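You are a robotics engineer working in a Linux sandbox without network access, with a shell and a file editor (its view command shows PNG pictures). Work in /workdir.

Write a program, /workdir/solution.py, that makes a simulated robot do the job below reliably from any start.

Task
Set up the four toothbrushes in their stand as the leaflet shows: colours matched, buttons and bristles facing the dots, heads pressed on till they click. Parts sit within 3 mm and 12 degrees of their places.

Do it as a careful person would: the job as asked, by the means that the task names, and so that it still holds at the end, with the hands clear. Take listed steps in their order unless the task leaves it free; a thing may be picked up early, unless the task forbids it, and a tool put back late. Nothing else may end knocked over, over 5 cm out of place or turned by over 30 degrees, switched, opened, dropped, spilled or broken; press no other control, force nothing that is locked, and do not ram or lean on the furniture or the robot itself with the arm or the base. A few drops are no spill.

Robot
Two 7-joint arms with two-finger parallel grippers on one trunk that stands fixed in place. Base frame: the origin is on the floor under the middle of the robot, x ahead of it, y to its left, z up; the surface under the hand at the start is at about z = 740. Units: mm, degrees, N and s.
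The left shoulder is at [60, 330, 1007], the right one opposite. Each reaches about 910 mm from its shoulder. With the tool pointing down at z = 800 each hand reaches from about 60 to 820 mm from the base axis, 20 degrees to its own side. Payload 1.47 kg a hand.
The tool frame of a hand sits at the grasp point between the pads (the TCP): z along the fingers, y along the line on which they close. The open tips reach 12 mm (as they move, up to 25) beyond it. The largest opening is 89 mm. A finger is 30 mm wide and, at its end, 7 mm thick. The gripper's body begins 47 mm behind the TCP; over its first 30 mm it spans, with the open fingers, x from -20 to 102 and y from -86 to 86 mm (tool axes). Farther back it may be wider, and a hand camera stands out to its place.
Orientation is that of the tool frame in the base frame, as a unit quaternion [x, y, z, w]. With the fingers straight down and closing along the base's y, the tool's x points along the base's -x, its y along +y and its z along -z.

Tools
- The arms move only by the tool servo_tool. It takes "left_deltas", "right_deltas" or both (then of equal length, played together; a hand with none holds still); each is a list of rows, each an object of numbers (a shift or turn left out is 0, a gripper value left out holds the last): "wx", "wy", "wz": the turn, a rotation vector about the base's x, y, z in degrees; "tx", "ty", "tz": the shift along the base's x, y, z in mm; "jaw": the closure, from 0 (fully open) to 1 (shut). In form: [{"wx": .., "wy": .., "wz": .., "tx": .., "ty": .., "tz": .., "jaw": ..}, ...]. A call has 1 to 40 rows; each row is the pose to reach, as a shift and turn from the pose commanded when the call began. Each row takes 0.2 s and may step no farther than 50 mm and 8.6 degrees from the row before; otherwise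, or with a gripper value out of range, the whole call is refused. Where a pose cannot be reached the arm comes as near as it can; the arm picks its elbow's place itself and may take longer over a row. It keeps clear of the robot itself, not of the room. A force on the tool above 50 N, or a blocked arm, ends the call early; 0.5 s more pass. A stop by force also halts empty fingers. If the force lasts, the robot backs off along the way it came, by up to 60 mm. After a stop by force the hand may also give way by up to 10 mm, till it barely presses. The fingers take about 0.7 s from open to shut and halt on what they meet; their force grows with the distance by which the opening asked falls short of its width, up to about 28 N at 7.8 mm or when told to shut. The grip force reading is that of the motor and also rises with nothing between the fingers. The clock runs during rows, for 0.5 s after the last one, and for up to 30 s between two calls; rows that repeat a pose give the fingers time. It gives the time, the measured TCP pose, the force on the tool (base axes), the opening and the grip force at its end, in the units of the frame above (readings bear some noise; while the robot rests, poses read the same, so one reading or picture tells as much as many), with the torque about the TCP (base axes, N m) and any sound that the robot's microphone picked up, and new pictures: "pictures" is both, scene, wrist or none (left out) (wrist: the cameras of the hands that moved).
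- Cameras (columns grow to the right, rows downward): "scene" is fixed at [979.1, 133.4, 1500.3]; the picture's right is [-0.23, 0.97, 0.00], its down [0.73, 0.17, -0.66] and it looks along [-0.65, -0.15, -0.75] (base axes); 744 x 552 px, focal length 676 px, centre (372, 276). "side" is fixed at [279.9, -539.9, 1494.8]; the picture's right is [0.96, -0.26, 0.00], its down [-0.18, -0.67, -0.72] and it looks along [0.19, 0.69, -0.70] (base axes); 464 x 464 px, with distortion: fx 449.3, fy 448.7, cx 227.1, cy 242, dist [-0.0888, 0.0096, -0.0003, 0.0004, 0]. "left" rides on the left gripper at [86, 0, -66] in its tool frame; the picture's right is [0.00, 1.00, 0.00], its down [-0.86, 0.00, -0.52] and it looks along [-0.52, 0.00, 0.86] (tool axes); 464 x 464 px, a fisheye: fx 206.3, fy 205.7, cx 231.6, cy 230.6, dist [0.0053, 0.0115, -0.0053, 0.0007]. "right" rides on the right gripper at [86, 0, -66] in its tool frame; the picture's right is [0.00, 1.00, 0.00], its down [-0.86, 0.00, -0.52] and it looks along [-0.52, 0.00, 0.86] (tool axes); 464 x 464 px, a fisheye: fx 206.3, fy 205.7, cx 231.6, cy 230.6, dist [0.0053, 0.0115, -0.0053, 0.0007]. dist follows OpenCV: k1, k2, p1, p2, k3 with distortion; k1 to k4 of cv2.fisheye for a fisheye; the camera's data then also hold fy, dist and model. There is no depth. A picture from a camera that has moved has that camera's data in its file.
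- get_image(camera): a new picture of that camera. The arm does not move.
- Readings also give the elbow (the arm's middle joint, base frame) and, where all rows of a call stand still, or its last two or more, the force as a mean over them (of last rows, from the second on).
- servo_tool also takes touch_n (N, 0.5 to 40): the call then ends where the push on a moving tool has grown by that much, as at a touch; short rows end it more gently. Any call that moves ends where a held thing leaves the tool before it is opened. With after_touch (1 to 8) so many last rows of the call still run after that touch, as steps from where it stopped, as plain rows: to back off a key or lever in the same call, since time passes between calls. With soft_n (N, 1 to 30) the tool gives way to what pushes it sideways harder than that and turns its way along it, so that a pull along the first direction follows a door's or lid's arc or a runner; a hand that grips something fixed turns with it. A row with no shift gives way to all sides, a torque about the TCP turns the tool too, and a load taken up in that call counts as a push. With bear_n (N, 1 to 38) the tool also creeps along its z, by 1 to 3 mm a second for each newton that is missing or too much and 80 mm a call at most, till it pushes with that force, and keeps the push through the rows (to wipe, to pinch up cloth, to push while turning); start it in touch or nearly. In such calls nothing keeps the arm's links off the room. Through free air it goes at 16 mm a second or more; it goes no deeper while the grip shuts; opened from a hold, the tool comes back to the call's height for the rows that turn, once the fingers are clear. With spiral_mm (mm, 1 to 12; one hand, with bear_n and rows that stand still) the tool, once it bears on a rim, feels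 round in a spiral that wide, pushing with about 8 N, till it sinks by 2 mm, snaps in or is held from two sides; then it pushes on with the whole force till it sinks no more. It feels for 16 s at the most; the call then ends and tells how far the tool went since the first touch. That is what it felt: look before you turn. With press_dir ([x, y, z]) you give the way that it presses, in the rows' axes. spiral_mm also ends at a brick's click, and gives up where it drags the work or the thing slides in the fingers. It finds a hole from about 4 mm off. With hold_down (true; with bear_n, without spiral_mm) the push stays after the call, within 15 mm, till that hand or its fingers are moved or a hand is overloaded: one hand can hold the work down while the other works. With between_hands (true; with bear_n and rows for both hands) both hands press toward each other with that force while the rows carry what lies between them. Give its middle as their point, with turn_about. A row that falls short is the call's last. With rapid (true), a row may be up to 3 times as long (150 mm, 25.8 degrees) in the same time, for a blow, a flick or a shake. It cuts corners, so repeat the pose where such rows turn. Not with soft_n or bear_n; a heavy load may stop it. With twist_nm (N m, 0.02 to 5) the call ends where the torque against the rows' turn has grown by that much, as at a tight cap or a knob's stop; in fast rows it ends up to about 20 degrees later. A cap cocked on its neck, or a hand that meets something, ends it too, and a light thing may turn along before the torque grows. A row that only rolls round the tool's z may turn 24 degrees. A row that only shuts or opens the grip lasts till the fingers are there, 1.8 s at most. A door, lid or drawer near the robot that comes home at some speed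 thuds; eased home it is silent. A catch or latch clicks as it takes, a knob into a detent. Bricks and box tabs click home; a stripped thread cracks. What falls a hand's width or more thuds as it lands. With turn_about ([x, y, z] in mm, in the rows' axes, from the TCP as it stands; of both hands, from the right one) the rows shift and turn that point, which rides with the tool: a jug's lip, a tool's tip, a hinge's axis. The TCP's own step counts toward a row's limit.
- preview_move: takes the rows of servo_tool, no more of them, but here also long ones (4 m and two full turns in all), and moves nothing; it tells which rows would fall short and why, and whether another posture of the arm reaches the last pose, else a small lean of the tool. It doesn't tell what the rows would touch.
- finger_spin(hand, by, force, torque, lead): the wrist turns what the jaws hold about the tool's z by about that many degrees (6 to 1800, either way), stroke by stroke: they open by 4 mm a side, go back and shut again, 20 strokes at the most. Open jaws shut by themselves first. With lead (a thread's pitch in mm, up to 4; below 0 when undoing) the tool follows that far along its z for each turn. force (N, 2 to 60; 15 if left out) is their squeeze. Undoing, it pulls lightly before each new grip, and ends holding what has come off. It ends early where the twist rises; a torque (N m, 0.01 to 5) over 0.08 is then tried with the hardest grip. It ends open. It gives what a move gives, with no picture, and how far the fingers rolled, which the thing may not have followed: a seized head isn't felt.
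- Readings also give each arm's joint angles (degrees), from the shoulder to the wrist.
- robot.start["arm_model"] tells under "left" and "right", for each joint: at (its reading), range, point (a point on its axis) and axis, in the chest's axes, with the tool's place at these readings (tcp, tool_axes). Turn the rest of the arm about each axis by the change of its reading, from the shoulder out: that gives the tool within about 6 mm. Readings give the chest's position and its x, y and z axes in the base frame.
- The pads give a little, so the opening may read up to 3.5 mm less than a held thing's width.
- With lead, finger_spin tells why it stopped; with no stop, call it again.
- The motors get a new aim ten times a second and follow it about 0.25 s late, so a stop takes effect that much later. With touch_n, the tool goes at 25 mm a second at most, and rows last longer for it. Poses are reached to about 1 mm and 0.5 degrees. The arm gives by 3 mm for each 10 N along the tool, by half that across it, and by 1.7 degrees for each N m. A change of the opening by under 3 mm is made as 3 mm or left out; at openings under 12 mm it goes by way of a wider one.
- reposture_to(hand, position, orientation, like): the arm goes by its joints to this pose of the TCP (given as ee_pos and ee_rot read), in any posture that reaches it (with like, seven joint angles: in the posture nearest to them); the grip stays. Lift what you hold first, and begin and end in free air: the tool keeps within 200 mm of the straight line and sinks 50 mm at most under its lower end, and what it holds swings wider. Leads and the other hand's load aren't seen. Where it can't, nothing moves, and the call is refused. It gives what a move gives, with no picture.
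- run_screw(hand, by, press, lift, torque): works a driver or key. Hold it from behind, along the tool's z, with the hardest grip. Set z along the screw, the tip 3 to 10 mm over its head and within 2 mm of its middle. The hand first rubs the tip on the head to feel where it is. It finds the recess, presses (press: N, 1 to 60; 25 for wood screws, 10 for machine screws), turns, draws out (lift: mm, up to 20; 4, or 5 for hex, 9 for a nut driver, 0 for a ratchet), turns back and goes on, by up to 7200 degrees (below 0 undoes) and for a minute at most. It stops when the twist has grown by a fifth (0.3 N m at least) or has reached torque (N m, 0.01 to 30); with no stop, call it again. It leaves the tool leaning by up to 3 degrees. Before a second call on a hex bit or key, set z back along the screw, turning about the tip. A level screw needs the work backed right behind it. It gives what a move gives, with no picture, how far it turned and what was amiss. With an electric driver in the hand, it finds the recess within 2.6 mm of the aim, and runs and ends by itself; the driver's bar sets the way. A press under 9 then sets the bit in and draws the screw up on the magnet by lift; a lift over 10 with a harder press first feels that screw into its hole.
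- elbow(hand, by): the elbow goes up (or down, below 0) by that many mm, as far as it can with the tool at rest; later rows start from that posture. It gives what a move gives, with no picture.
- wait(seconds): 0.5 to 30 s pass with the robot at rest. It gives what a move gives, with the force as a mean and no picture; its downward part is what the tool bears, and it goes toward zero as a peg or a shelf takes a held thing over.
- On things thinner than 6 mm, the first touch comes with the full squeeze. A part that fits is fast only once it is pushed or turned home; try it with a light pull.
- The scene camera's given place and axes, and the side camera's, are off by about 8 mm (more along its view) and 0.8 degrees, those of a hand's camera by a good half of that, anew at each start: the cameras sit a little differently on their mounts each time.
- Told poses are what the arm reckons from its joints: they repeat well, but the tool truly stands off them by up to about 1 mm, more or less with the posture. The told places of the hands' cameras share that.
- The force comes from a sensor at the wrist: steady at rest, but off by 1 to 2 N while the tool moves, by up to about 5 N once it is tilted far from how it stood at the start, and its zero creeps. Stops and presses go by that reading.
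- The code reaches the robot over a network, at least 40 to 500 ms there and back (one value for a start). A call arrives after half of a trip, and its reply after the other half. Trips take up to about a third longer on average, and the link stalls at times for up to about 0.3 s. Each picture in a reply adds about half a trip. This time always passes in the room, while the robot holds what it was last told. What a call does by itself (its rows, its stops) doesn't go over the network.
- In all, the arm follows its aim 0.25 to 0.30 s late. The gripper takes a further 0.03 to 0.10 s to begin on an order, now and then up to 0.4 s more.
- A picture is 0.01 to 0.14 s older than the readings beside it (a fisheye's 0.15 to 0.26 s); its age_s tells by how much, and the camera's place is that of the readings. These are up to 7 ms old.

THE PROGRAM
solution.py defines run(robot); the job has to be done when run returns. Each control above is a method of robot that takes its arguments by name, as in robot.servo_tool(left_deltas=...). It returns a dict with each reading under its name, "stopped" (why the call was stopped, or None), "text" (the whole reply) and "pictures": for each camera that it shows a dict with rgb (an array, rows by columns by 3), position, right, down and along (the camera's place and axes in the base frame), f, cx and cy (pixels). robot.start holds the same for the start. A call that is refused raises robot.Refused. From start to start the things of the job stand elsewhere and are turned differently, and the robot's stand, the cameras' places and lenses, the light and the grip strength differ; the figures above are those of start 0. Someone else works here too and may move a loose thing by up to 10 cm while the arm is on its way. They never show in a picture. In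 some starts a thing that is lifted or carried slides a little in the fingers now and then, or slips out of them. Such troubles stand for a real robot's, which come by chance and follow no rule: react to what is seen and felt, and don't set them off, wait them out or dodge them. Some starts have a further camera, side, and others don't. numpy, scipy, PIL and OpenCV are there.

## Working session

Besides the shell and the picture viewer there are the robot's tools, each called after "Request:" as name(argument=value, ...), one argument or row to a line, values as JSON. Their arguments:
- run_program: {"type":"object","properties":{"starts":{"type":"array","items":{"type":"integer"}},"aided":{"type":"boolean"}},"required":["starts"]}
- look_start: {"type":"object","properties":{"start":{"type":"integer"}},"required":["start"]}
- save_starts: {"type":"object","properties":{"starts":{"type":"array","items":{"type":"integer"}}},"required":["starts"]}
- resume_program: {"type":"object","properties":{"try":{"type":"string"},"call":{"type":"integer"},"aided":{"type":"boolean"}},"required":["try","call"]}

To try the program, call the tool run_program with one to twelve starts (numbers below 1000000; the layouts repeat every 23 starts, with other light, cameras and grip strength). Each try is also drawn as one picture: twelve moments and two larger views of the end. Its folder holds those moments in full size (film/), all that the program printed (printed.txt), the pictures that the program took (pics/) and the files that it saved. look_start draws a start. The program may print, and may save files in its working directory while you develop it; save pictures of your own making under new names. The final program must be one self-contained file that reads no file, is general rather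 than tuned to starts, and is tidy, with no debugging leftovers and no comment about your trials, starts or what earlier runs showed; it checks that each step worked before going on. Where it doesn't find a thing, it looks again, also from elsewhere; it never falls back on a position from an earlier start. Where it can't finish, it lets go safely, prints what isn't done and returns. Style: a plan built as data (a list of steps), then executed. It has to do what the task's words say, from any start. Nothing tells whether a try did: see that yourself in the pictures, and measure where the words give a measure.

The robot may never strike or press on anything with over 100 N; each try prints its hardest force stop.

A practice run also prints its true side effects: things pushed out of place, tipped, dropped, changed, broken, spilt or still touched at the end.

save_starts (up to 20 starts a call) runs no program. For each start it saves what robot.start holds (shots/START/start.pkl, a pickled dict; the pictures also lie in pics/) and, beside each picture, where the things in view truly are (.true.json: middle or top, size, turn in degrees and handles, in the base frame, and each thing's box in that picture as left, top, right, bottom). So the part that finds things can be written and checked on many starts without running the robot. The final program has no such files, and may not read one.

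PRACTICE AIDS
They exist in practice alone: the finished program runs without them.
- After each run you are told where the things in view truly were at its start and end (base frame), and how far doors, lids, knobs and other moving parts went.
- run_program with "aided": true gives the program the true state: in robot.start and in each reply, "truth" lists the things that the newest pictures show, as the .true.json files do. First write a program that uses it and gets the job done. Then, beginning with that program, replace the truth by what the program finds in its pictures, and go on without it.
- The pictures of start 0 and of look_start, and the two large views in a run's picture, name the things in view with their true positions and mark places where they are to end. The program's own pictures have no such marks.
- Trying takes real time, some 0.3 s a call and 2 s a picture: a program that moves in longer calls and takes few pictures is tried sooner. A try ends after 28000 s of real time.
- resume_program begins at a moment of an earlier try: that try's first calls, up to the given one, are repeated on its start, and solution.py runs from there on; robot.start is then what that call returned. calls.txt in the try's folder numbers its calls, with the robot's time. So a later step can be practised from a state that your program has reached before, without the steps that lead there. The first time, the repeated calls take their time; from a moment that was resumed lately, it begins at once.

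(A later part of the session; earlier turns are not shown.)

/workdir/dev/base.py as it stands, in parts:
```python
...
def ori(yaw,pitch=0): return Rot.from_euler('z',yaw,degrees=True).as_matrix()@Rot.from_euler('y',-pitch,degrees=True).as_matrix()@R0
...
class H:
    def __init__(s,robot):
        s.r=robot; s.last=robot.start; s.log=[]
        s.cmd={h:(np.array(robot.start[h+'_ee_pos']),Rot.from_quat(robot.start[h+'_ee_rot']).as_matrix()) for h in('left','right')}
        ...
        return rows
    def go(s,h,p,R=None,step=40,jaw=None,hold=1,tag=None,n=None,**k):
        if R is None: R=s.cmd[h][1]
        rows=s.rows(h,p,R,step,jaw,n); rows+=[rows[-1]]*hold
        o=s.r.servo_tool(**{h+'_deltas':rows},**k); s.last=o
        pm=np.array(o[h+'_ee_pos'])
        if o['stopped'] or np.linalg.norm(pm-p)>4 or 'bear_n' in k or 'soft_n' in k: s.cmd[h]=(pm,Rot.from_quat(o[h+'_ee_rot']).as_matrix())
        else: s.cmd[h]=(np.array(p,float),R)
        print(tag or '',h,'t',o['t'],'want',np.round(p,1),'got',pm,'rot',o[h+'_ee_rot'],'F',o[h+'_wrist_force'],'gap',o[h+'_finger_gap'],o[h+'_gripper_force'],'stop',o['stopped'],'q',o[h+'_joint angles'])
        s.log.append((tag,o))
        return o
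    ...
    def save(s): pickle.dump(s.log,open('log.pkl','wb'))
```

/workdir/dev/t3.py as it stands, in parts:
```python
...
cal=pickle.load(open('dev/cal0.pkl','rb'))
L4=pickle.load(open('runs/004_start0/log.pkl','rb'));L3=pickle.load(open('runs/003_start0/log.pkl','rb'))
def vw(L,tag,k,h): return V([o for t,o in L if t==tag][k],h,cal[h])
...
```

View /workdir/v/a.png

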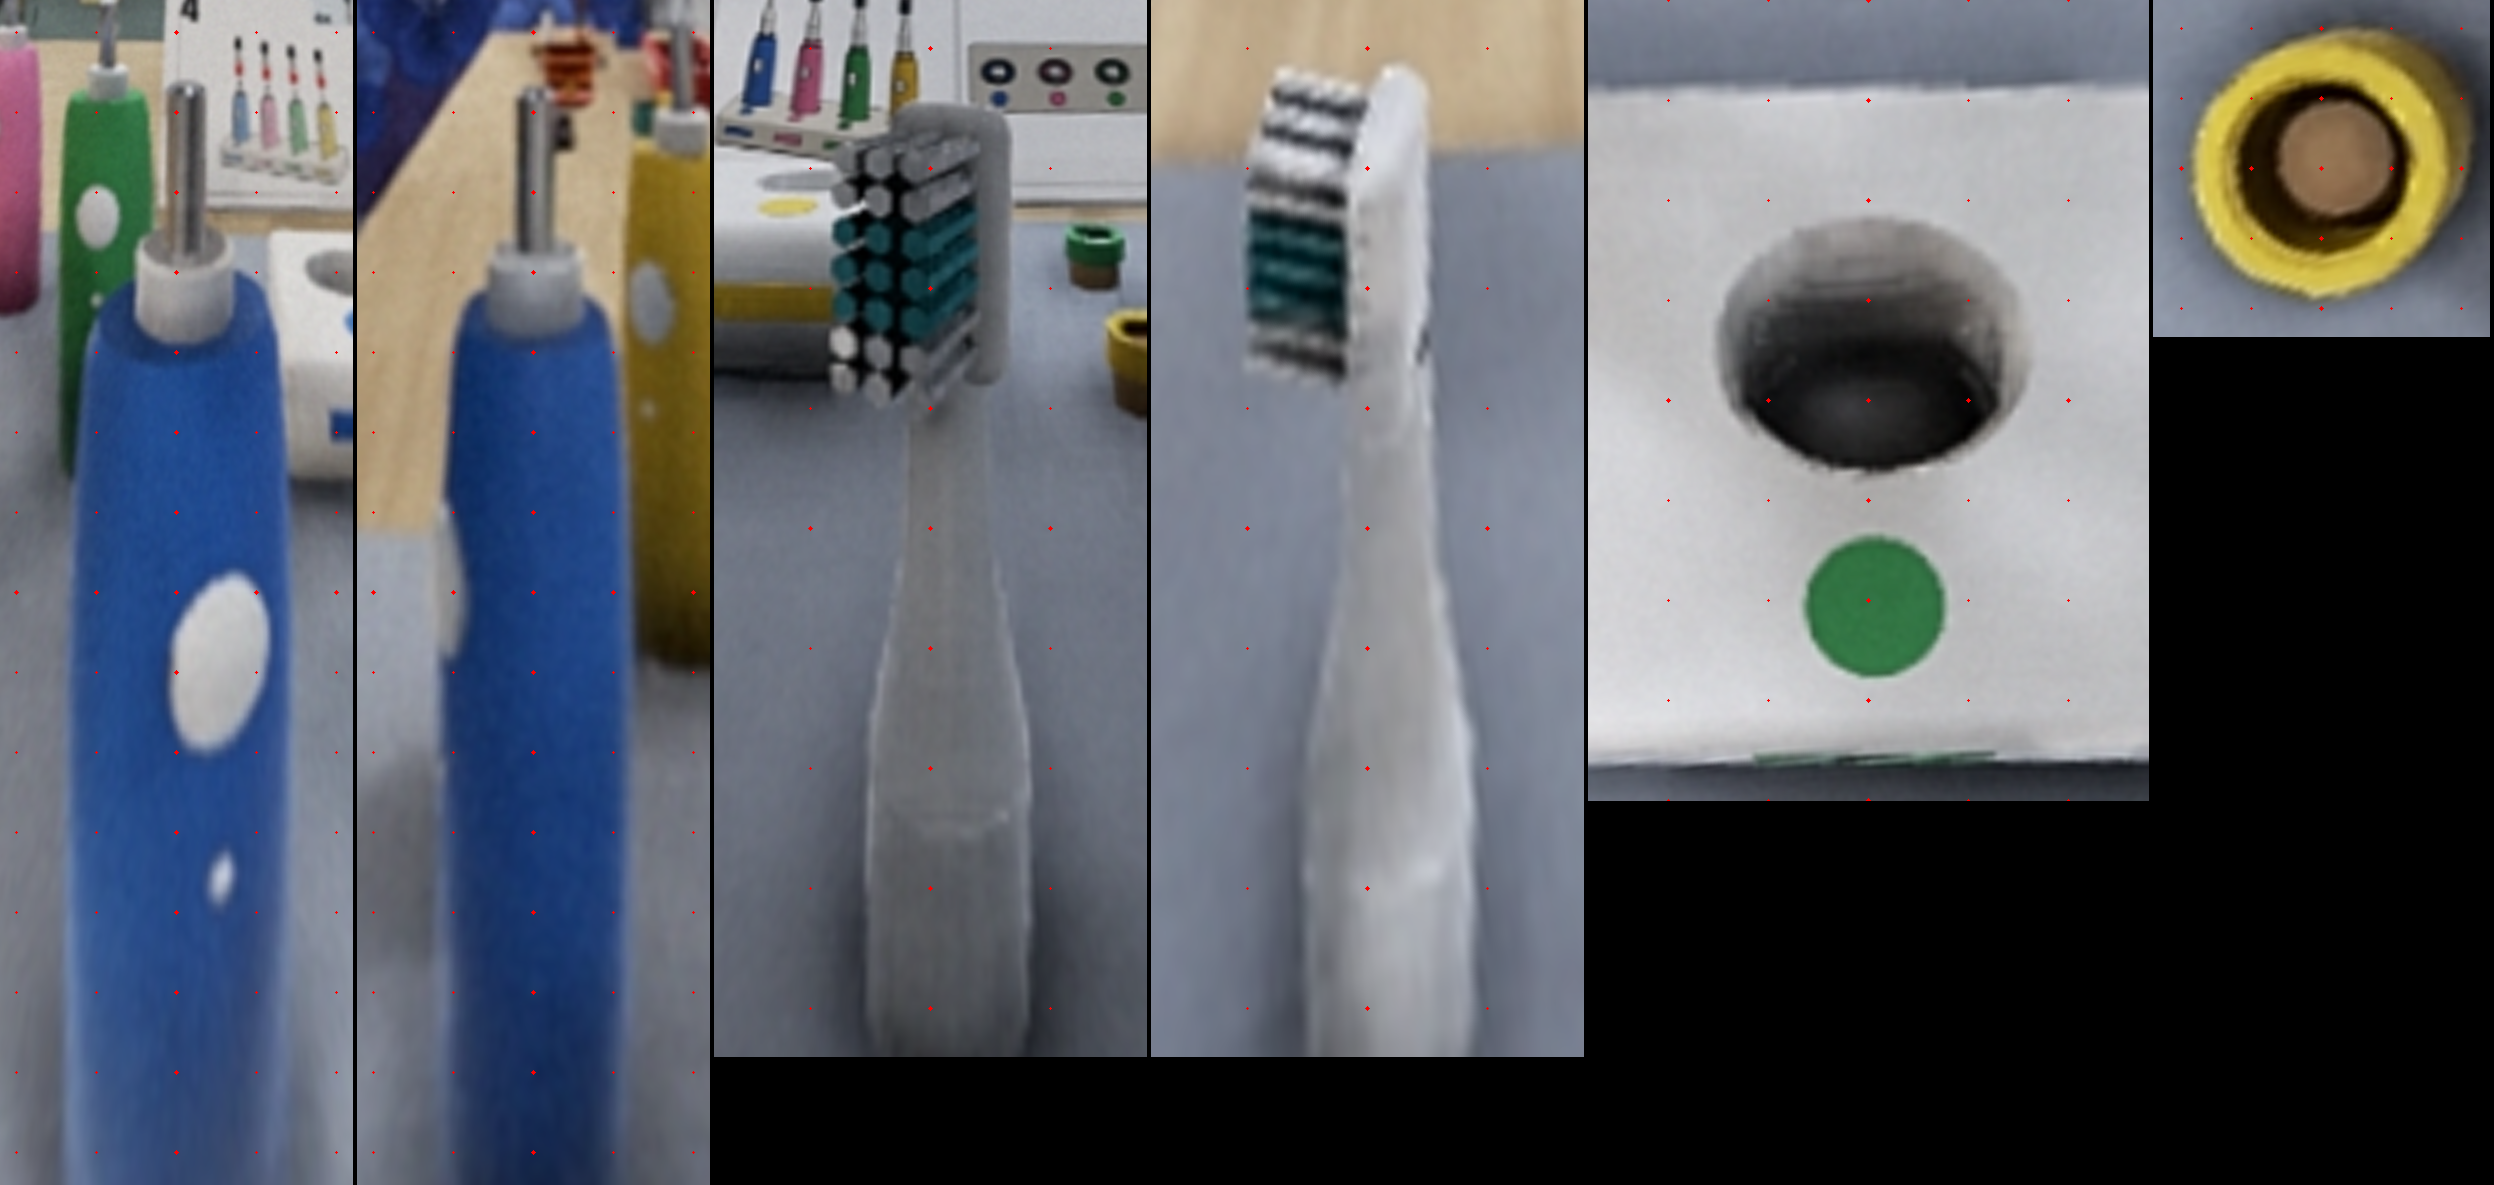

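```bash
cd /workdir
python3 - <<'EOF'
s=open('/workdir/dev/base.py').read()
s=s.replace("hold=1,tag","hold=3,tag")
s=s.replace("""        print(tag or '',h,'t',o['t'],'want',np.round(p,1),'got',pm,'rot',o[h+'_ee_rot'],'F',o[h+'_wrist_force'],'gap',o[h+'_finger_gap'],o[h+'_gripper_force'],'stop',o['stopped'],'q',o[h+'_joint angles'])
""","""        ex={k:v for k,v in o.items() if not k.startswith(('left_','right_','chest')) and k not in('text','t','stopped','truth','pictures')}
        s.out.write(f"{len(s.log)} {tag or ''} {h[0]} t{o['t']} want{np.round(p,1)} err{np.round(pm-p,1)} F{o[h+'_wrist_force']} M{o[h+'_moment']} gap{o[h+'_finger_gap']} {o[h+'_gripper_force']} {o['stopped'] or ''} {ex or ''}\\n")
        if s.watch and 'pictures' in k:
            for t in o.get('truth',[]):
                if s.watch(t): s.out.write(f"      {t['name']} {t['centre']} yaw{t['yaw']} tilt{t['tilt']} {t['foot_top_z']}\\n")
        s.out.flush()
""")
s=s.replace("s.log=[]","s.log=[]; s.out=open('out.txt','w'); s.watch=None")
s+='''    def by(s,h,d,**k): return s.go(h,s.cmd[h][0]+np.array(d,float),**k)
def jw(g): return float(np.clip(1-g/88.9,0,1))
def hole(x,c=(525,32),yaw=-93):
    a=np.radians(yaw); return np.array([c[0]+x*np.cos(a)-6*np.sin(a),c[1]+x*np.sin(a)+6*np.cos(a),0])
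def Z(z): return np.array([0,0,z])
'''
open('/workdir/dev/base.py','w').write(s)
EOF
cat > dev/e3.py <<'EOF'
def run(robot):
    h=H(robot); W=dict(pictures='wrist')
    h.watch=lambda t:'blue t' in t['name'] or 'stand' in t['name']
    p=np.array([417.2,161.2,0]); q=hole(-78)+[0,-.6,0]
    h.go('left',p+Z(930),ori(22),jaw=jw(45),**W)
    h.go('left',p+Z(850),step=20,**W)
    h.by('left',[0,0,0],jaw=1,tag='grip',**W)
    h.by('left',[0,0,60],step=20,**W)
    h.go('left',q+Z(895),ori(-3),step=20,**W)
    h.go('left',q+Z(845),step=4,touch_n=4,tag='ins',**W)
    h.by('left',[0,0,0],jaw=jw(38),tag='open',**W)
    h.by('left',[0,0,80],step=20,**W)
    h.go('left',[400,350,1050],ori(0))
    h.watch=lambda t:'blue' in t['name']
    p=np.array([544,-188.5,0]); q=hole(-78)+[.8,.7,0]
    h.go('right',p+Z(860),ori(-3),jaw=jw(35),**W)
    h.go('right',p+Z(786),step=20,**W)
    h.by('right',[0,0,0],jaw=1,tag='grip',**W)
    h.go('right',p+Z(930),step=20,**W)
    h.go('right',q+Z(930),**W)
    h.go('right',q+Z(905),step=5,touch_n=2,**W)
    h.go('right',q+Z(880),step=2,touch_n=3,tag='ring',**W)
    h.by('right',[0,0,0],jaw=jw(30),tag='open',**W)
    h.go('right',q+Z(1000),step=20,**W)
    h.watch=lambda t:'blue' in t['name'] or ('head' in t['name'] and t['centre'][1]>20)
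    p=np.array([399.5,48.5,0])
    h.go('right',p+Z(900),ori(-3),jaw=jw(35),**W)
    h.go('right',p+Z(800),step=20,**W)
    h.by('right',[0,0,0],jaw=1,tag='grip',**W)
    h.go('right',p+Z(950),step=20,**W)
    h.go('right',q+Z(945),**W)
    h.go('right',q+Z(910),step=2,touch_n=3,tag='head',**W)
    for i in range(6): h.by('right',[0,0,-2],tag='press',**W)
    h.by('right',[0,0,0],jaw=jw(30),tag='open',**W)
    h.go('right',q+Z(1000),step=20,pictures='both')
    h.save()
EOF
cat dev/base.py dev/e3.py > solution.py
```

```text
(no output)
```

Request:
run_program(
  starts=[0],
  aided=true,
)

```text
start 0: the program ran to its end; ended at 68 s after 32 calls; force stops 0; side effects: none; picture: runs/005_start0/film.png
truly, at the start (base frame, mm): toothbrush stand middle [525.0, 32.0, 770.0], turned -93.0 degrees; blue toothbrush handle middle [417.0, 162.0, 818.0], turned -68.0 degrees; blue marker ring middle [544.0, -189.0, 764.0], turned -93.0 degrees; pink toothbrush handle middle [576.0, 240.0, 818.0], turned -123.0 degrees; pink marker ring middle [479.0, -186.0, 764.0], turned -93.0 degrees; green toothbrush handle middle [508.0, 188.0, 818.0], turned -93.0 degrees; green marker ring middle [547.0, -130.0, 764.0], turned -93.0 degrees; yellow toothbrush handle middle [446.0, 246.0, 818.0], turned -43.0 degrees; yellow marker ring middle [482.0, -126.0, 764.0], turned -93.0 degrees; new brush head middle [399.0, 48.0, 789.0], turned -93.0 degrees; new brush head middle [396.0, -18.0, 789.0], turned -58.0 degrees; new brush head middle [393.0, -81.0, 789.0], turned -118.0 degrees; new brush head middle [389.0, -147.0, 789.0], turned -78.0 degrees; grey work board middle [480.0, 24.0, 753.0], turned -93.0 degrees
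truly, at the end (base frame, mm): toothbrush stand middle [525.0, 32.0, 770.0], turned -93.0 degrees; blue toothbrush handle middle [535.0, 109.0, 828.0], turned -92.0 degrees; blue marker ring middle [537.0, 110.0, 874.0], turned -91.0 degrees; pink toothbrush handle middle [576.0, 240.0, 818.0], turned -123.0 degrees; pink marker ring middle [479.0, -186.0, 764.0], turned -93.0 degrees; green toothbrush handle middle [508.0, 188.0, 818.0], turned -93.0 degrees; green marker ring middle [547.0, -130.0, 764.0], turned -93.0 degrees; yellow toothbrush handle middle [446.0, 246.0, 818.0], turned -43.0 degrees; yellow marker ring middle [482.0, -126.0, 764.0], turned -93.0 degrees; new brush head middle [533.0, 109.0, 918.0], turned -92.0 degrees; new brush head middle [396.0, -18.0, 789.0], turned -58.0 degrees; new brush head middle [393.0, -81.0, 789.0], turned -118.0 degrees; new brush head middle [389.0, -147.0, 789.0], turned -78.0 degrees; grey work board middle [480.0, 24.0, 753.0], turned -93.0 degrees; toothbrush leaflet middle [763.0, -25.0, 873.0], turned -90.0 degrees; boat funnel middle [495.0, 635.0, 762.0], turned -90.0 degrees
```

```bash
cd /workdir; cat $(ls -d runs/* | tail -1)/out.txt
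```

```text
0  l t2.2 want[417.2 161.2 930. ] err[ 0.2  0.5 -0.1] F[-0.1, -0.2, -0.1] M[0.02, -0.02, 0.0] gap44.8 0.0  {"left joints allow a turn about the tool's z of": [50.0, -310.0]}
      toothbrush stand [525.0, 32.0, 770.0] yaw-93.0 tilt0 [752.0, 788.0]
      blue toothbrush handle [417.0, 162.0, 818.0] yaw-68.0 tilt0 [752.0, 884.0]
1  l t4.3 want[417.2 161.2 850. ] err[ 0.   0.6 -0.1] F[-0.1, 0.5, 0.0] M[-0.07, -0.02, 0.0] gap44.8 0.0  {"left joints allow a turn about the tool's z of": [40.0, -300.0]}
      toothbrush stand [525.0, 32.0, 770.0] yaw-93.0 tilt0 [752.0, 788.0]
      blue toothbrush handle [417.0, 162.0, 818.0] yaw-68.0 tilt0 [752.0, 884.0]
2 grip l t6.2 want[417.2 161.2 850. ] err[0.  0.5 0. ] F[0.0, 0.2, 0.1] M[-0.08, -0.03, 0.0] gap26.6 28.1  {"left joints allow a turn about the tool's z of": [40.0, -300.0]}
      toothbrush stand [525.0, 32.0, 770.0] yaw-93.0 tilt0 [752.0, 788.0]
      blue toothbrush handle [417.0, 162.0, 818.0] yaw-68.0 tilt0 [752.0, 884.0]
3  l t8.0 want[417.2 161.2 910. ] err[ 0.  -0.1 -0.2] F[-0.1, 0.3, -0.7] M[-0.04, -0.02, -0.01] gap26.6 28.0  {"left joints allow a turn about the tool's z of": [50.0, -310.0]}
      toothbrush stand [525.0, 32.0, 770.0] yaw-93.0 tilt0 [752.0, 788.0]
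      blue toothbrush handle [417.0, 161.0, 878.0] yaw-68.0 tilt0 [812.0, 944.0]
4  l t10.7 want[535.1 109.  895. ] err[-0.2 -0.1 -0.3] F[-0.1, 0.4, -0.6] M[-0.06, -0.02, 0.0] gap26.6 27.7  {"left joints allow a turn about the tool's z of": [10.0, -360.0]}
      toothbrush stand [525.0, 32.0, 770.0] yaw-93.0 tilt0 [752.0, 788.0]
      blue toothbrush handle [535.0, 109.0, 863.0] yaw-93.0 tilt1 [797.0, 929.0]
5 ins l t13.6 want[535.1 109.  845. ] err[ 0.5  0.1 14.7] F[0.4, 0.2, 0.6] M[-0.09, -0.06, 0.0] gap26.6 27.8 stopped in row 11 (left hand): the force on the tool changed by as much as was asked; the commanded pose now lies on the row's line, as far along as the tool got {"left joints allow a turn about the tool's z of": [10.0, -360.0], 'stopped in row 11 (left hand)': "the force on the tool changed by as much as was asked; the commanded pose now lies on the row's line, as far along as the tool got"}
      toothbrush stand [525.0, 32.0, 770.0] yaw-93.0 tilt0 [752.0, 788.0]
      blue toothbrush handle [535.0, 109.0, 828.0] yaw-93.0 tilt1 [762.0, 894.0]
6 open l t15.3 want[535.6 109.1 859.7] err[0. 0. 0.] F[-0.1, 0.6, 0.2] M[-0.09, -0.02, 0.0] gap37.7 0.1  {"left joints allow a turn about the tool's z of": [10.0, -360.0]}
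      toothbrush stand [525.0, 32.0, 770.0] yaw-93.0 tilt0 [752.0, 788.0]
      blue toothbrush handle [535.0, 110.0, 828.0] yaw-93.0 tilt0 [762.0, 894.0]
7  l t17.4 want[535.6 109.1 939.7] err[-0.5  0.5  0.4] F[-0.1, 0.0, 0.3] M[0.0, -0.03, 0.0] gap38.1 0.0  {"left joints allow a turn about the tool's z of": [10.0, -360.0]}
      toothbrush stand [525.0, 32.0, 770.0] yaw-93.0 tilt0 [752.0, 788.0]
      blue toothbrush handle [535.0, 110.0, 828.0] yaw-93.0 tilt0 [762.0, 894.0]
8  l t20.4 want[ 400  350 1050] err[-0.8  0.1  0. ] F[0.0, 0.2, 0.2] M[-0.02, -0.01, 0.0] gap37.7 0.0  {"left joints allow a turn about the tool's z of": [70.0, -360.0]}
9  r t23.2 want[ 544.  -188.5  860. ] err[-0.1  0.  -0.1] F[-0.1, 0.1, 0.0] M[-0.01, -0.01, 0.0] gap34.8 0.0  {"right joints allow a turn about the tool's z of": [360.0, -10.0]}
      blue toothbrush handle [535.0, 110.0, 828.0] yaw-93.0 tilt0 [762.0, 894.0]
      blue marker ring [544.0, -189.0, 764.0] yaw-93.0 tilt0 [760.0, 768.0]
10  r t25.3 want[ 544.  -188.5  786. ] err[ 0.4  0.  -0.1] F[0.2, 0.1, 0.1] M[-0.02, 0.03, -0.01] gap34.8 0.0  {"right joints allow a turn about the tool's z of": [360.0, -50.0]}
      blue toothbrush handle [535.0, 110.0, 828.0] yaw-93.0 tilt0 [762.0, 894.0]
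      blue marker ring [544.0, -189.0, 764.0] yaw-93.0 tilt0 [760.0, 768.0]
11 grip r t27.2 want[ 544.  -188.5  786. ] err[ 0.3  0.  -0.2] F[0.2, 0.3, 0.2] M[-0.04, 0.02, 0.0] gap17.0 28.0  {"right joints allow a turn about the tool's z of": [360.0, -50.0]}
      blue toothbrush handle [535.0, 110.0, 828.0] yaw-93.0 tilt0 [762.0, 894.0]
      blue marker ring [544.0, -190.0, 764.0] yaw-93.0 tilt0 [760.0, 768.0]
12  r t30.0 want[ 544.  -188.5  930. ] err[ 0.6 -0.4 -0.3] F[0.2, 0.1, 0.1] M[-0.02, 0.03, 0.01] gap17.0 27.9  {"right joints allow a turn about the tool's z of": [360.0, -10.0]}
      blue toothbrush handle [535.0, 110.0, 828.0] yaw-93.0 tilt0 [762.0, 894.0]
      blue marker ring [545.0, -190.0, 908.0] yaw-93.0 tilt0 [904.0, 911.0]
13  r t33.1 want[535.9 110.3 930. ] err[ 0.   0.4 -0.5] F[0.0, 0.0, -0.1] M[0.0, 0.01, -0.01] gap17.0 28.0  {"right joints allow a turn about the tool's z of": [330.0, -40.0]}
      blue toothbrush handle [535.0, 110.0, 828.0] yaw-93.0 tilt0 [762.0, 894.0]
      blue marker ring [537.0, 110.0, 907.0] yaw-93.0 tilt0 [903.0, 911.0]
14  r t35.4 want[535.9 110.3 905. ] err[0.  0.3 0.3] F[0.1, -0.1, 0.3] M[0.02, 0.01, 0.0] gap17.0 27.8  {"right joints allow a turn about the tool's z of": [330.0, -40.0]}
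      blue toothbrush handle [535.0, 110.0, 828.0] yaw-93.0 tilt0 [762.0, 894.0]
      blue marker ring [537.0, 110.0, 883.0] yaw-93.0 tilt0 [879.0, 887.0]
15 ring r t37.2 want[535.9 110.3 880. ] err[ 0.6  0.6 20. ] F[-0.1, -0.2, 0.5] M[0.01, -0.01, 0.02] gap17.0 27.4 stopped in row 6 (right hand): the force on the tool changed by as much as was asked; the commanded pose now lies on the row's line, as far along as the tool got {"right joints allow a turn about the tool's z of": [330.0, -40.0], 'stopped in row 6 (right hand)': "the force on the tool changed by as much as was asked; the commanded pose now lies on the row's line, as far along as the tool got"}
      blue toothbrush handle [535.0, 110.0, 828.0] yaw-93.0 tilt0 [762.0, 894.0]
      blue marker ring [537.0, 110.0, 878.0] yaw-93.0 tilt0 [874.0, 882.0]
16 open r t38.9 want[536.5 110.9 900. ] err[0.  0.1 0. ] F[0.0, 0.1, 0.1] M[-0.01, 0.01, 0.01] gap30.3 0.1  {"right joints allow a turn about the tool's z of": [330.0, -40.0]}
      blue toothbrush handle [535.0, 110.0, 828.0] yaw-93.0 tilt0 [762.0, 894.0]
      blue marker ring [537.0, 110.0, 874.0] yaw-92.0 tilt27 [866.0, 882.0]
17  r t41.3 want[ 535.9  110.3 1000. ] err[-0.2 -0.8 -0.3] F[0.1, 0.1, 0.1] M[0.0, 0.01, 0.0] gap30.3 0.1  {"right joints allow a turn about the tool's z of": [330.0, -40.0]}
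      blue toothbrush handle [535.0, 110.0, 828.0] yaw-93.0 tilt0 [762.0, 894.0]
      blue marker ring [537.0, 110.0, 874.0] yaw-92.0 tilt27 [866.0, 882.0]
18  r t43.6 want[399.5  48.5 900. ] err[-0.9 -0.6  0.3] F[0.2, 0.1, 0.1] M[-0.02, 0.02, 0.01] gap35.5 0.0  {"right joints allow a turn about the tool's z of": [340.0, -40.0]}
      blue toothbrush handle [535.0, 110.0, 828.0] yaw-93.0 tilt0 [762.0, 894.0]
      blue marker ring [537.0, 110.0, 874.0] yaw-92.0 tilt27 [866.0, 882.0]
      new brush head [399.0, 48.0, 789.0] yaw-93.0 tilt0 [752.0, 827.0]
19  r t45.9 want[399.5  48.5 800. ] err[ 0.1 -0.4  0. ] F[-0.2, 0.1, 0.2] M[-0.01, -0.02, 0.0] gap35.1 0.1  {"right joints allow a turn about the tool's z of": [340.0, -50.0]}
      blue toothbrush handle [535.0, 110.0, 828.0] yaw-93.0 tilt0 [762.0, 894.0]
      blue marker ring [537.0, 110.0, 874.0] yaw-92.0 tilt27 [866.0, 882.0]
      new brush head [399.0, 48.0, 789.0] yaw-93.0 tilt0 [752.0, 827.0]
20 grip r t47.8 want[399.5  48.5 800. ] err[ 0.2 -0.3  0.2] F[-0.2, 0.1, 0.3] M[0.01, -0.04, 0.0] gap12.9 27.9  {"right joints allow a turn about the tool's z of": [340.0, -50.0]}
      blue toothbrush handle [535.0, 110.0, 828.0] yaw-93.0 tilt0 [762.0, 894.0]
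      blue marker ring [537.0, 110.0, 874.0] yaw-92.0 tilt27 [866.0, 882.0]
      new brush head [399.0, 47.0, 790.0] yaw-93.0 tilt1 [752.0, 827.0]
21  r t50.6 want[399.5  48.5 950. ] err[-0.4 -0.7 -0.2] F[-0.1, 0.1, -0.2] M[-0.02, -0.02, 0.0] gap12.9 28.4  {"right joints allow a turn about the tool's z of": [310.0, -40.0]}
      blue toothbrush handle [535.0, 110.0, 828.0] yaw-93.0 tilt0 [762.0, 894.0]
      blue marker ring [537.0, 110.0, 874.0] yaw-92.0 tilt27 [866.0, 882.0]
      new brush head [398.0, 47.0, 939.0] yaw-92.0 tilt1 [902.0, 977.0]
22  r t52.7 want[535.9 110.3 945. ] err[-0.3  0.   0.2] F[0.1, -0.1, 0.0] M[0.0, 0.01, 0.0] gap12.9 28.3  {"right joints allow a turn about the tool's z of": [330.0, -40.0]}
      blue toothbrush handle [535.0, 110.0, 828.0] yaw-93.0 tilt0 [762.0, 894.0]
      blue marker ring [537.0, 110.0, 874.0] yaw-92.0 tilt27 [866.0, 882.0]
      new brush head [535.0, 109.0, 935.0] yaw-92.0 tilt1 [897.0, 972.0]
23 head r t54.8 want[535.9 110.3 910. ] err[-0.2  0.1 26. ] F[-0.2, 0.2, -0.3] M[-0.02, -0.03, -0.01] gap12.9 27.7 stopped in row 7 (right hand): the force on the tool changed by as much as was asked; the commanded pose now lies on the row's line, as far along as the tool got {"right joints allow a turn about the tool's z of": [330.0, -40.0], 'stopped in row 7 (right hand)': "the force on the tool changed by as much as was asked; the commanded pose now lies on the row's line, as far along as the tool got"}
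      blue toothbrush handle [536.0, 110.0, 828.0] yaw-93.0 tilt1 [762.0, 894.0]
      blue marker ring [539.0, 110.0, 874.0] yaw-90.0 tilt27 [866.0, 883.0]
      new brush head [535.0, 109.0, 925.0] yaw-92.0 tilt1 [888.0, 963.0]
24 press r t56.3 want[535.7 110.4 934. ] err[ 0.3 -1.   1.9] F[-0.2, 0.2, 2.4] M[-0.01, 0.0, -0.01] gap12.9 28.0  {"right joints allow a turn about the tool's z of": [330.0, -40.0]}
      blue toothbrush handle [536.0, 109.0, 828.0] yaw-93.0 tilt1 [762.0, 894.0]
      blue marker ring [539.0, 110.0, 874.0] yaw-90.0 tilt27 [866.0, 883.0]
      new brush head [535.0, 108.0, 925.0] yaw-92.0 tilt1 [888.0, 963.0]
25 press r t57.7 want[535.7 110.4 932. ] err[ 0.4 -0.7  3.7] F[-0.5, 0.1, 4.6] M[-0.02, 0.0, -0.01] gap12.9 27.6  {"right joints allow a turn about the tool's z of": [330.0, -40.0]}
      blue toothbrush handle [536.0, 110.0, 828.0] yaw-93.0 tilt1 [762.0, 894.0]
      blue marker ring [539.0, 110.0, 874.0] yaw-90.0 tilt27 [866.0, 883.0]
      new brush head [535.0, 109.0, 925.0] yaw-92.0 tilt1 [887.0, 963.0]
26 press r t59.2 want[535.7 110.4 930. ] err[0.2 0.  5.1] F[-0.5, 0.0, 6.7] M[-0.05, 0.01, 0.0] gap12.9 27.8  {"right joints allow a turn about the tool's z of": [330.0, -40.0]}
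      blue toothbrush handle [536.0, 110.0, 828.0] yaw-92.0 tilt1 [762.0, 894.0]
      blue marker ring [539.0, 111.0, 874.0] yaw-89.0 tilt27 [866.0, 883.0]
      new brush head [535.0, 109.0, 924.0] yaw-92.0 tilt1 [887.0, 962.0]
27 press r t60.7 want[535.9 110.4 933.1] err[-0.8 -0.2 -2. ] F[-0.4, 0.0, 4.3] M[-0.03, 0.0, 0.0] gap12.9 28.1  {"right joints allow a turn about the tool's z of": [330.0, -40.0]}
      blue toothbrush handle [536.0, 110.0, 828.0] yaw-92.0 tilt1 [762.0, 894.0]
      blue marker ring [538.0, 110.0, 874.0] yaw-89.0 tilt27 [866.0, 883.0]
      new brush head [535.0, 109.0, 920.0] yaw-92.0 tilt1 [882.0, 958.0]
28 press r t62.1 want[535.9 110.4 931.1] err[-0.9 -0.2 -1.4] F[-0.4, -0.2, 4.8] M[-0.01, 0.02, 0.0] gap12.9 27.8  {"right joints allow a turn about the tool's z of": [330.0, -40.0]}
      blue toothbrush handle [536.0, 110.0, 828.0] yaw-92.0 tilt1 [762.0, 894.0]
      blue marker ring [538.0, 110.0, 874.0] yaw-89.0 tilt27 [866.0, 882.0]
      new brush head [534.0, 109.0, 919.0] yaw-92.0 tilt1 [881.0, 957.0]
29 press r t63.6 want[535.9 110.4 929.1] err[-0.5 -0.3  0.3] F[-0.8, -0.5, 7.4] M[-0.02, 0.04, -0.01] gap12.9 28.2  {"right joints allow a turn about the tool's z of": [330.0, -40.0]}
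      blue toothbrush handle [536.0, 110.0, 828.0] yaw-92.0 tilt1 [762.0, 894.0]
      blue marker ring [538.0, 110.0, 874.0] yaw-90.0 tilt28 [865.0, 882.0]
      new brush head [535.0, 109.0, 919.0] yaw-92.0 tilt1 [881.0, 956.0]
30 open r t65.7 want[535.9 110.4 929.1] err[-0.2 -0.3  0.3] F[0.0, -0.1, -0.1] M[0.01, 0.0, 0.0] gap29.6 0.1  {"right joints allow a turn about the tool's z of": [330.0, -40.0]}
      blue toothbrush handle [535.0, 109.0, 828.0] yaw-92.0 tilt0 [762.0, 894.0]
      blue marker ring [537.0, 110.0, 874.0] yaw-91.0 tilt26 [866.0, 882.0]
      new brush head [533.0, 109.0, 918.0] yaw-92.0 tilt1 [881.0, 956.0]
31  r t67.8 want[ 535.9  110.3 1000. ] err[-0.4 -0.9 -5. ] F[-0.1, 0.1, 0.1] M[-0.01, -0.01, 0.0] gap29.6 0.1  {"right joints allow a turn about the tool's z of": [330.0, -40.0]}
      blue toothbrush handle [535.0, 109.0, 828.0] yaw-92.0 tilt0 [762.0, 894.0]
      blue marker ring [537.0, 110.0, 874.0] yaw-91.0 tilt26 [866.0, 882.0]
      new brush head [533.0, 109.0, 918.0] yaw-92.0 tilt1 [881.0, 956.0]
```

```bash
cd /workdir; cat > dev/lm.py <<'EOF'
import sys,pickle,glob,numpy as np,cv2
# lm.py run cols scale crop idx...
run=glob.glob(f'/workdir/runs/{sys.argv[1]}*')[0]; L=pickle.load(open(run+'/log.pkl','rb')); cols=int(sys.argv[2]); sc=float(sys.argv[3]); l,t,r,b=map(int,sys.argv[4].split(','))
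ims=[]
for a in sys.argv[5:]:
    k=int(a.rstrip('lrs')); P=L[k][1]['pictures']; key={'l':'left','r':'right','s':'scene'}.get(a[-1]) or [c for c in P if c!='scene'][0]
    I=cv2.resize(P[key]['rgb'][t:b,l:r],None,fx=sc,fy=sc,interpolation=cv2.INTER_CUBIC).copy(); cv2.putText(I,a,(4,18),0,.6,(255,0,0),2); ims.append(I)
while len(ims)%cols: ims.append(ims[0]*0)
cv2.imwrite('/workdir/v/a.png',np.vstack([np.hstack(ims[i:i+cols]) for i in range(0,len(ims),cols)])[...,::-1])
EOF
python3 dev/lm.py 005 6 1.9 152,150,312,400 2 4 5 10 12 13 14 15 17 20 22 29
```

```text
(no output)
```

View /workdir/v/a.png

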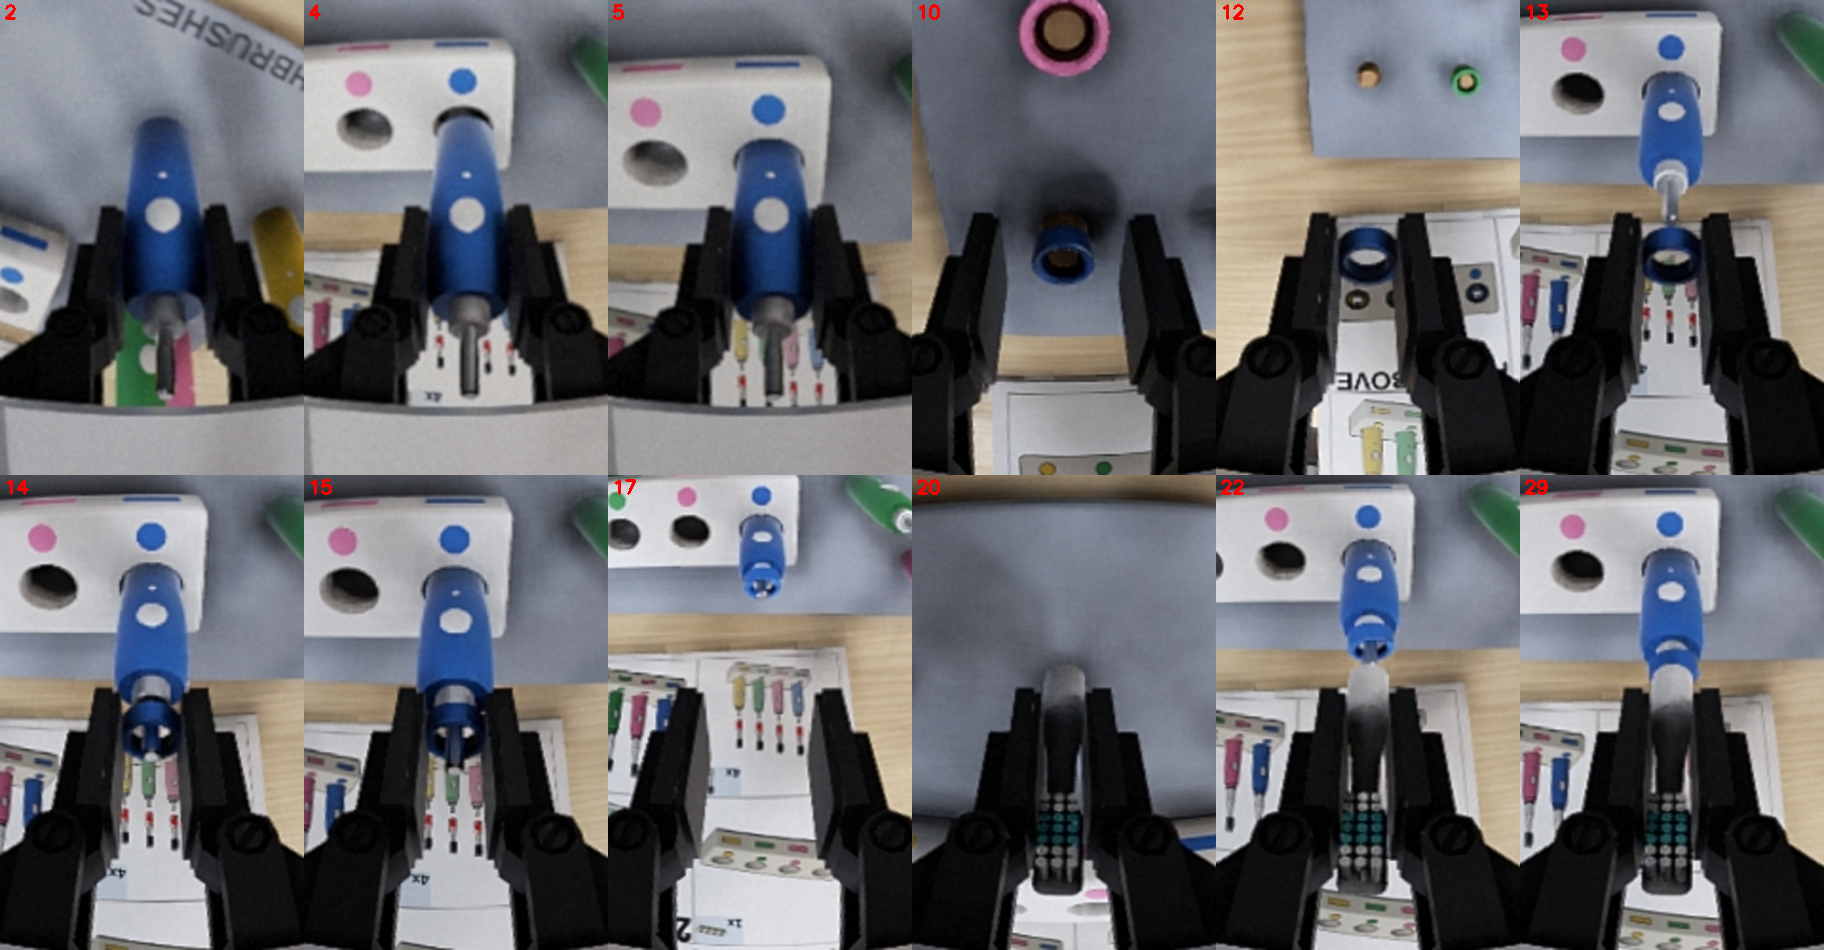

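```bash
cd /workdir; python3 - <<'EOF'
s=open('/workdir/dev/base.py').read()
s=s.replace("not k.startswith(('left_','right_','chest'))","not k.startswith(('left','right','chest','stopped'))")
s=s.replace("{o['stopped'] or ''}","{(o['stopped'] or '')[:k.get('nchar',0) or (400 if 'spiral_mm' in k else 70)]}")
s=s.replace("if o['stopped'] or np.linalg.norm(pm-p)>4 or","if o['stopped'] or")
s+='''def sync(h,hand):
    o=h.last; h.cmd[hand]=(np.array(o[hand+'_ee_pos']),h.cmd[hand][1])
'''
open('/workdir/dev/base.py','w').write(s)
EOF
cat > dev/e4.py <<'EOF'
def run(robot):
    h=H(robot); W=dict(pictures='wrist'); h.cmd['right']=(np.array([535.9,110.3,930]),ori(-3))
    h.watch=lambda t:'blue' in t['name']
    q=np.array([534.2,110.3,0])
    for d in [(0,0),(.6,0),(-.6,0),(1.2,0),(-1.2,0),(0,.8),(0,-.8)]:
        p=q+[*d,0]
        h.go('right',p+Z(908),step=10); sync(h,'right'); h.go('right',p+Z(903),step=10)
        h.go('right',p+Z(888),step=1.5,touch_n=3,tag=f'try{d}',hold=0,**W)
        h.by('right',[0,0,14],step=10); sync(h,'right')
    for d in [(1.5,0),(-1.5,1),(0,-2.5)]:
        p=q+[*d,0]
        h.go('right',p+Z(908),step=10); sync(h,'right'); h.go('right',p+Z(902),step=10)
        o=h.by('right',[0,0,0],bear_n=8,spiral_mm=4,tag=f'spiral{d}',**W)
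        h.by('right',[0,0,20],step=10); sync(h,'right')
    h.save()
EOF
cat dev/base.py dev/e4.py > solution.py
```

```text
(no output)
```

Request:
resume_program(
  try="005_start0",
  call=14,
  aided=true,
)

```text
start 0: the program ran to its end; ended at 146 s after 40 calls; force stops 0; side effects: brush blue ring is still touched; picture: runs/006_start0/film.png
truly, at the start (base frame, mm): toothbrush stand middle [525.0, 32.0, 770.0], turned -93.0 degrees; blue toothbrush handle middle [417.0, 162.0, 818.0], turned -68.0 degrees; blue marker ring middle [544.0, -189.0, 764.0], turned -93.0 degrees; pink toothbrush handle middle [576.0, 240.0, 818.0], turned -123.0 degrees; pink marker ring middle [479.0, -186.0, 764.0], turned -93.0 degrees; green toothbrush handle middle [508.0, 188.0, 818.0], turned -93.0 degrees; green marker ring middle [547.0, -130.0, 764.0], turned -93.0 degrees; yellow toothbrush handle middle [446.0, 246.0, 818.0], turned -43.0 degrees; yellow marker ring middle [482.0, -126.0, 764.0], turned -93.0 degrees; new brush head middle [399.0, 48.0, 789.0], turned -93.0 degrees; new brush head middle [396.0, -18.0, 789.0], turned -58.0 degrees; new brush head middle [393.0, -81.0, 789.0], turned -118.0 degrees; new brush head middle [389.0, -147.0, 789.0], turned -78.0 degrees; grey work board middle [480.0, 24.0, 753.0], turned -93.0 degrees
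truly, at the end (base frame, mm): toothbrush stand middle [525.0, 32.0, 770.0], turned -93.0 degrees; blue toothbrush handle middle [535.0, 110.0, 828.0], turned -90.0 degrees; blue marker ring middle [534.0, 108.0, 883.0], turned -93.0 degrees; pink toothbrush handle middle [576.0, 240.0, 818.0], turned -123.0 degrees; pink marker ring middle [479.0, -186.0, 764.0], turned -93.0 degrees; green toothbrush handle middle [508.0, 188.0, 818.0], turned -93.0 degrees; green marker ring middle [547.0, -130.0, 764.0], turned -93.0 degrees; yellow toothbrush handle middle [446.0, 246.0, 818.0], turned -43.0 degrees; yellow marker ring middle [482.0, -126.0, 764.0], turned -93.0 degrees; new brush head middle [399.0, 48.0, 789.0], turned -93.0 degrees; new brush head middle [396.0, -18.0, 789.0], turned -58.0 degrees; new brush head middle [393.0, -81.0, 789.0], turned -118.0 degrees; new brush head middle [389.0, -147.0, 789.0], turned -78.0 degrees; grey work board middle [480.0, 24.0, 753.0], turned -93.0 degrees; toothbrush leaflet middle [763.0, -25.0, 873.0], turned -90.0 degrees; boat funnel middle [495.0, 635.0, 762.0], turned -90.0 degrees
```

```bash
cd /workdir; grep -v '^[0-9]*  r' $(ls -d runs/* | tail -1)/out.txt | sed 's/toothbrush //; s/stopped in row//; s/(right hand): the force on the tool changed by a.*//'
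```

```text
2 try(0, 0) r t39.3 want[534.2 110.3 888. ] err[0.3 0.  4.1] F[0.0, 0.2, 0.8] M[0.0, 0.03, 0.01] gap17.0 27.5  10 
      blue handle [535.0, 110.0, 828.0] yaw-93.0 tilt0 [762.0, 894.0]
      blue marker ring [535.0, 110.0, 870.0] yaw-93.0 tilt0 [866.0, 874.0]
6 try(0.6, 0) r t46.4 want[534.8 110.3 888. ] err[-0.2  0.2  4.2] F[-0.2, 0.1, 0.6] M[-0.01, -0.01, 0.01] gap17.0 27.5  10 
      blue handle [535.0, 110.0, 828.0] yaw-93.0 tilt0 [762.0, 894.0]
      blue marker ring [535.0, 110.0, 870.0] yaw-93.0 tilt0 [866.0, 874.0]
10 try(-0.6, 0) r t53.6 want[533.6 110.3 888. ] err[0.1 0.3 4.2] F[0.0, 0.0, 0.7] M[-0.02, -0.03, 0.0] gap17.0 27.2  10 
      blue handle [535.0, 110.0, 828.0] yaw-94.0 tilt0 [762.0, 894.0]
      blue marker ring [535.0, 110.0, 870.0] yaw-93.0 tilt0 [866.0, 874.0]
14 try(1.2, 0) r t60.8 want[535.4 110.3 888. ] err[-0.1  0.3  4.3] F[-0.1, 0.1, 0.6] M[0.0, 0.0, 0.0] gap17.0 28.0  10 
      blue handle [535.0, 110.0, 828.0] yaw-93.0 tilt0 [762.0, 894.0]
      blue marker ring [536.0, 110.0, 870.0] yaw-93.0 tilt0 [866.0, 874.0]
18 try(-1.2, 0) r t68.1 want[533.  110.3 888. ] err[0.2 0.1 4.3] F[0.1, 0.1, 0.6] M[-0.01, -0.02, 0.0] gap17.0 28.3  10 
      blue handle [535.0, 110.0, 828.0] yaw-94.0 tilt0 [762.0, 894.0]
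      blue marker ring [534.0, 110.0, 870.0] yaw-93.0 tilt0 [866.0, 874.0]
22 try(0, 0.8) r t75.2 want[534.2 111.1 888. ] err[-0.3  0.1  4.1] F[-0.1, -0.1, 0.6] M[-0.01, -0.01, 0.01] gap17.0 28.0  10 
      blue handle [535.0, 110.0, 828.0] yaw-94.0 tilt0 [762.0, 894.0]
      blue marker ring [535.0, 110.0, 870.0] yaw-93.0 tilt0 [866.0, 874.0]
26 try(0, -0.8) r t82.3 want[534.2 109.5 888. ] err[0.3 0.8 4.1] F[-0.1, -0.1, 0.7] M[0.01, -0.01, 0.0] gap17.0 27.6  10 
      blue handle [535.0, 110.0, 828.0] yaw-94.0 tilt0 [762.0, 894.0]
      blue marker ring [535.0, 109.0, 870.0] yaw-93.0 tilt0 [866.0, 874.0]
30 spiral(1.5, 0) r t104.3 want[535.7 110.3 902. ] err[ 1.9  0.9 -2. ] F[-0.1, -0.4, 8.4] M[-0.11, 0.04, 0.0] gap17.0 27.8  {'the right tool went since the first touch': [0.3, -0.3, -0.1]}
      blue handle [536.0, 109.0, 828.0] yaw-95.0 tilt0 [762.0, 894.0]
      blue marker ring [539.0, 111.0, 878.0] yaw-92.0 tilt1 [874.0, 882.0]
34 spiral(-1.5, 1) r t121.4 want[532.7 111.3 902. ] err[ 5.8 -0.3 -9.2] F[-0.2, 0.1, 0.4] M[-0.04, -0.01, 0.01] gap17.0 28.2  4 (right hand): it sank and bears again, or is held from two sides; the commanded pose is now the measured one {'the right tool went since the first touch': [5.2, -1.5, -7.5]}
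      blue handle [537.0, 110.0, 828.0] yaw-94.0 tilt2 [762.0, 895.0]
      blue marker ring [539.0, 110.0, 870.0] yaw-93.0 tilt1 [866.0, 874.0]
38 spiral(0, -2.5) r t143.8 want[534.2 107.8 902. ] err[  0.6   1.4 -10.1] F[-0.5, 0.0, 7.7] M[-0.07, -0.01, -0.02] gap17.0 28.0  {'the right tool went since the first touch': [0.2, 0.1, -0.1]}
      blue handle [536.0, 109.0, 828.0] yaw-90.0 tilt0 [762.0, 894.0]
      blue marker ring [536.0, 109.0, 870.0] yaw-92.0 tilt1 [866.0, 874.0]
```

```bash
cd /workdir; sed -n '13,19p' runs/006_start0/calls.txt
cat > dev/e5.py <<'EOF'
def run(robot):
    h=H(robot); W=dict(pictures='wrist'); h.cmd['right']=(np.array([534.2,110.3,892]),ori(-3))
    h.by('right',[0,0,0],jaw=jw(30),tag='open')
    q=np.array([535.0,110.3,0])
    h.go('right',q+Z(940),step=20,**W)
    h.watch=lambda t:'blue t' in t['name'] or ('head' in t['name'] and t['centre'][1]>20)
    p=np.array([399.5,48.5,0])
    h.go('right',p+Z(900),ori(-3),jaw=jw(35),hold=0)
    h.go('right',p+Z(792),step=25)
    h.by('right',[0,0,0],jaw=1,tag='grip',**W)
    h.go('right',p+Z(945),step=40,hold=0)
    h.go('right',q+Z(938),tag='hover',**W)
    for d in [(0,0),(1,0),(-1,0),(2,0),(-2,0),(0,1.5),(0,-1.5),(0,0)]:
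        p=q+[*d,0]
        h.go('right',p+Z(937),step=10,hold=1)
        o=h.go('right',p+Z(910),step=2.5,touch_n=3,tag=f'try{d}',hold=0,**W)
        if o['stopped']: h.cmd['right']=(p+Z(o['right_ee_pos'][2]),ori(-3))
        if d==(0,0) and len(h.log)>12: break
        h.go('right',p+Z(938),step=15,hold=0)
    for i in range(12):
        o=h.by('right',[0,0,-3],tag='press',hold=2,**(W if i%3==2 else {}))
        if 'click' in o['text'] or o['stopped']: print(o['text']); break
    h.by('right',[0,0,3*i+3],tag='back',**W)
    h.by('right',[0,0,0],jaw=jw(30),tag='open',**W)
    h.by('right',[0,0,70],step=20,tag='end',pictures='both')
    h.save()
EOF
cat dev/base.py dev/e5.py > solution.py
```

```text
13 30.0 s servo_tool
14 33.1 s servo_tool
15 35.0 s servo_tool
16 36.5 s servo_tool
17 39.3 s servo_tool
18 40.9 s servo_tool
19 42.4 s servo_tool
```

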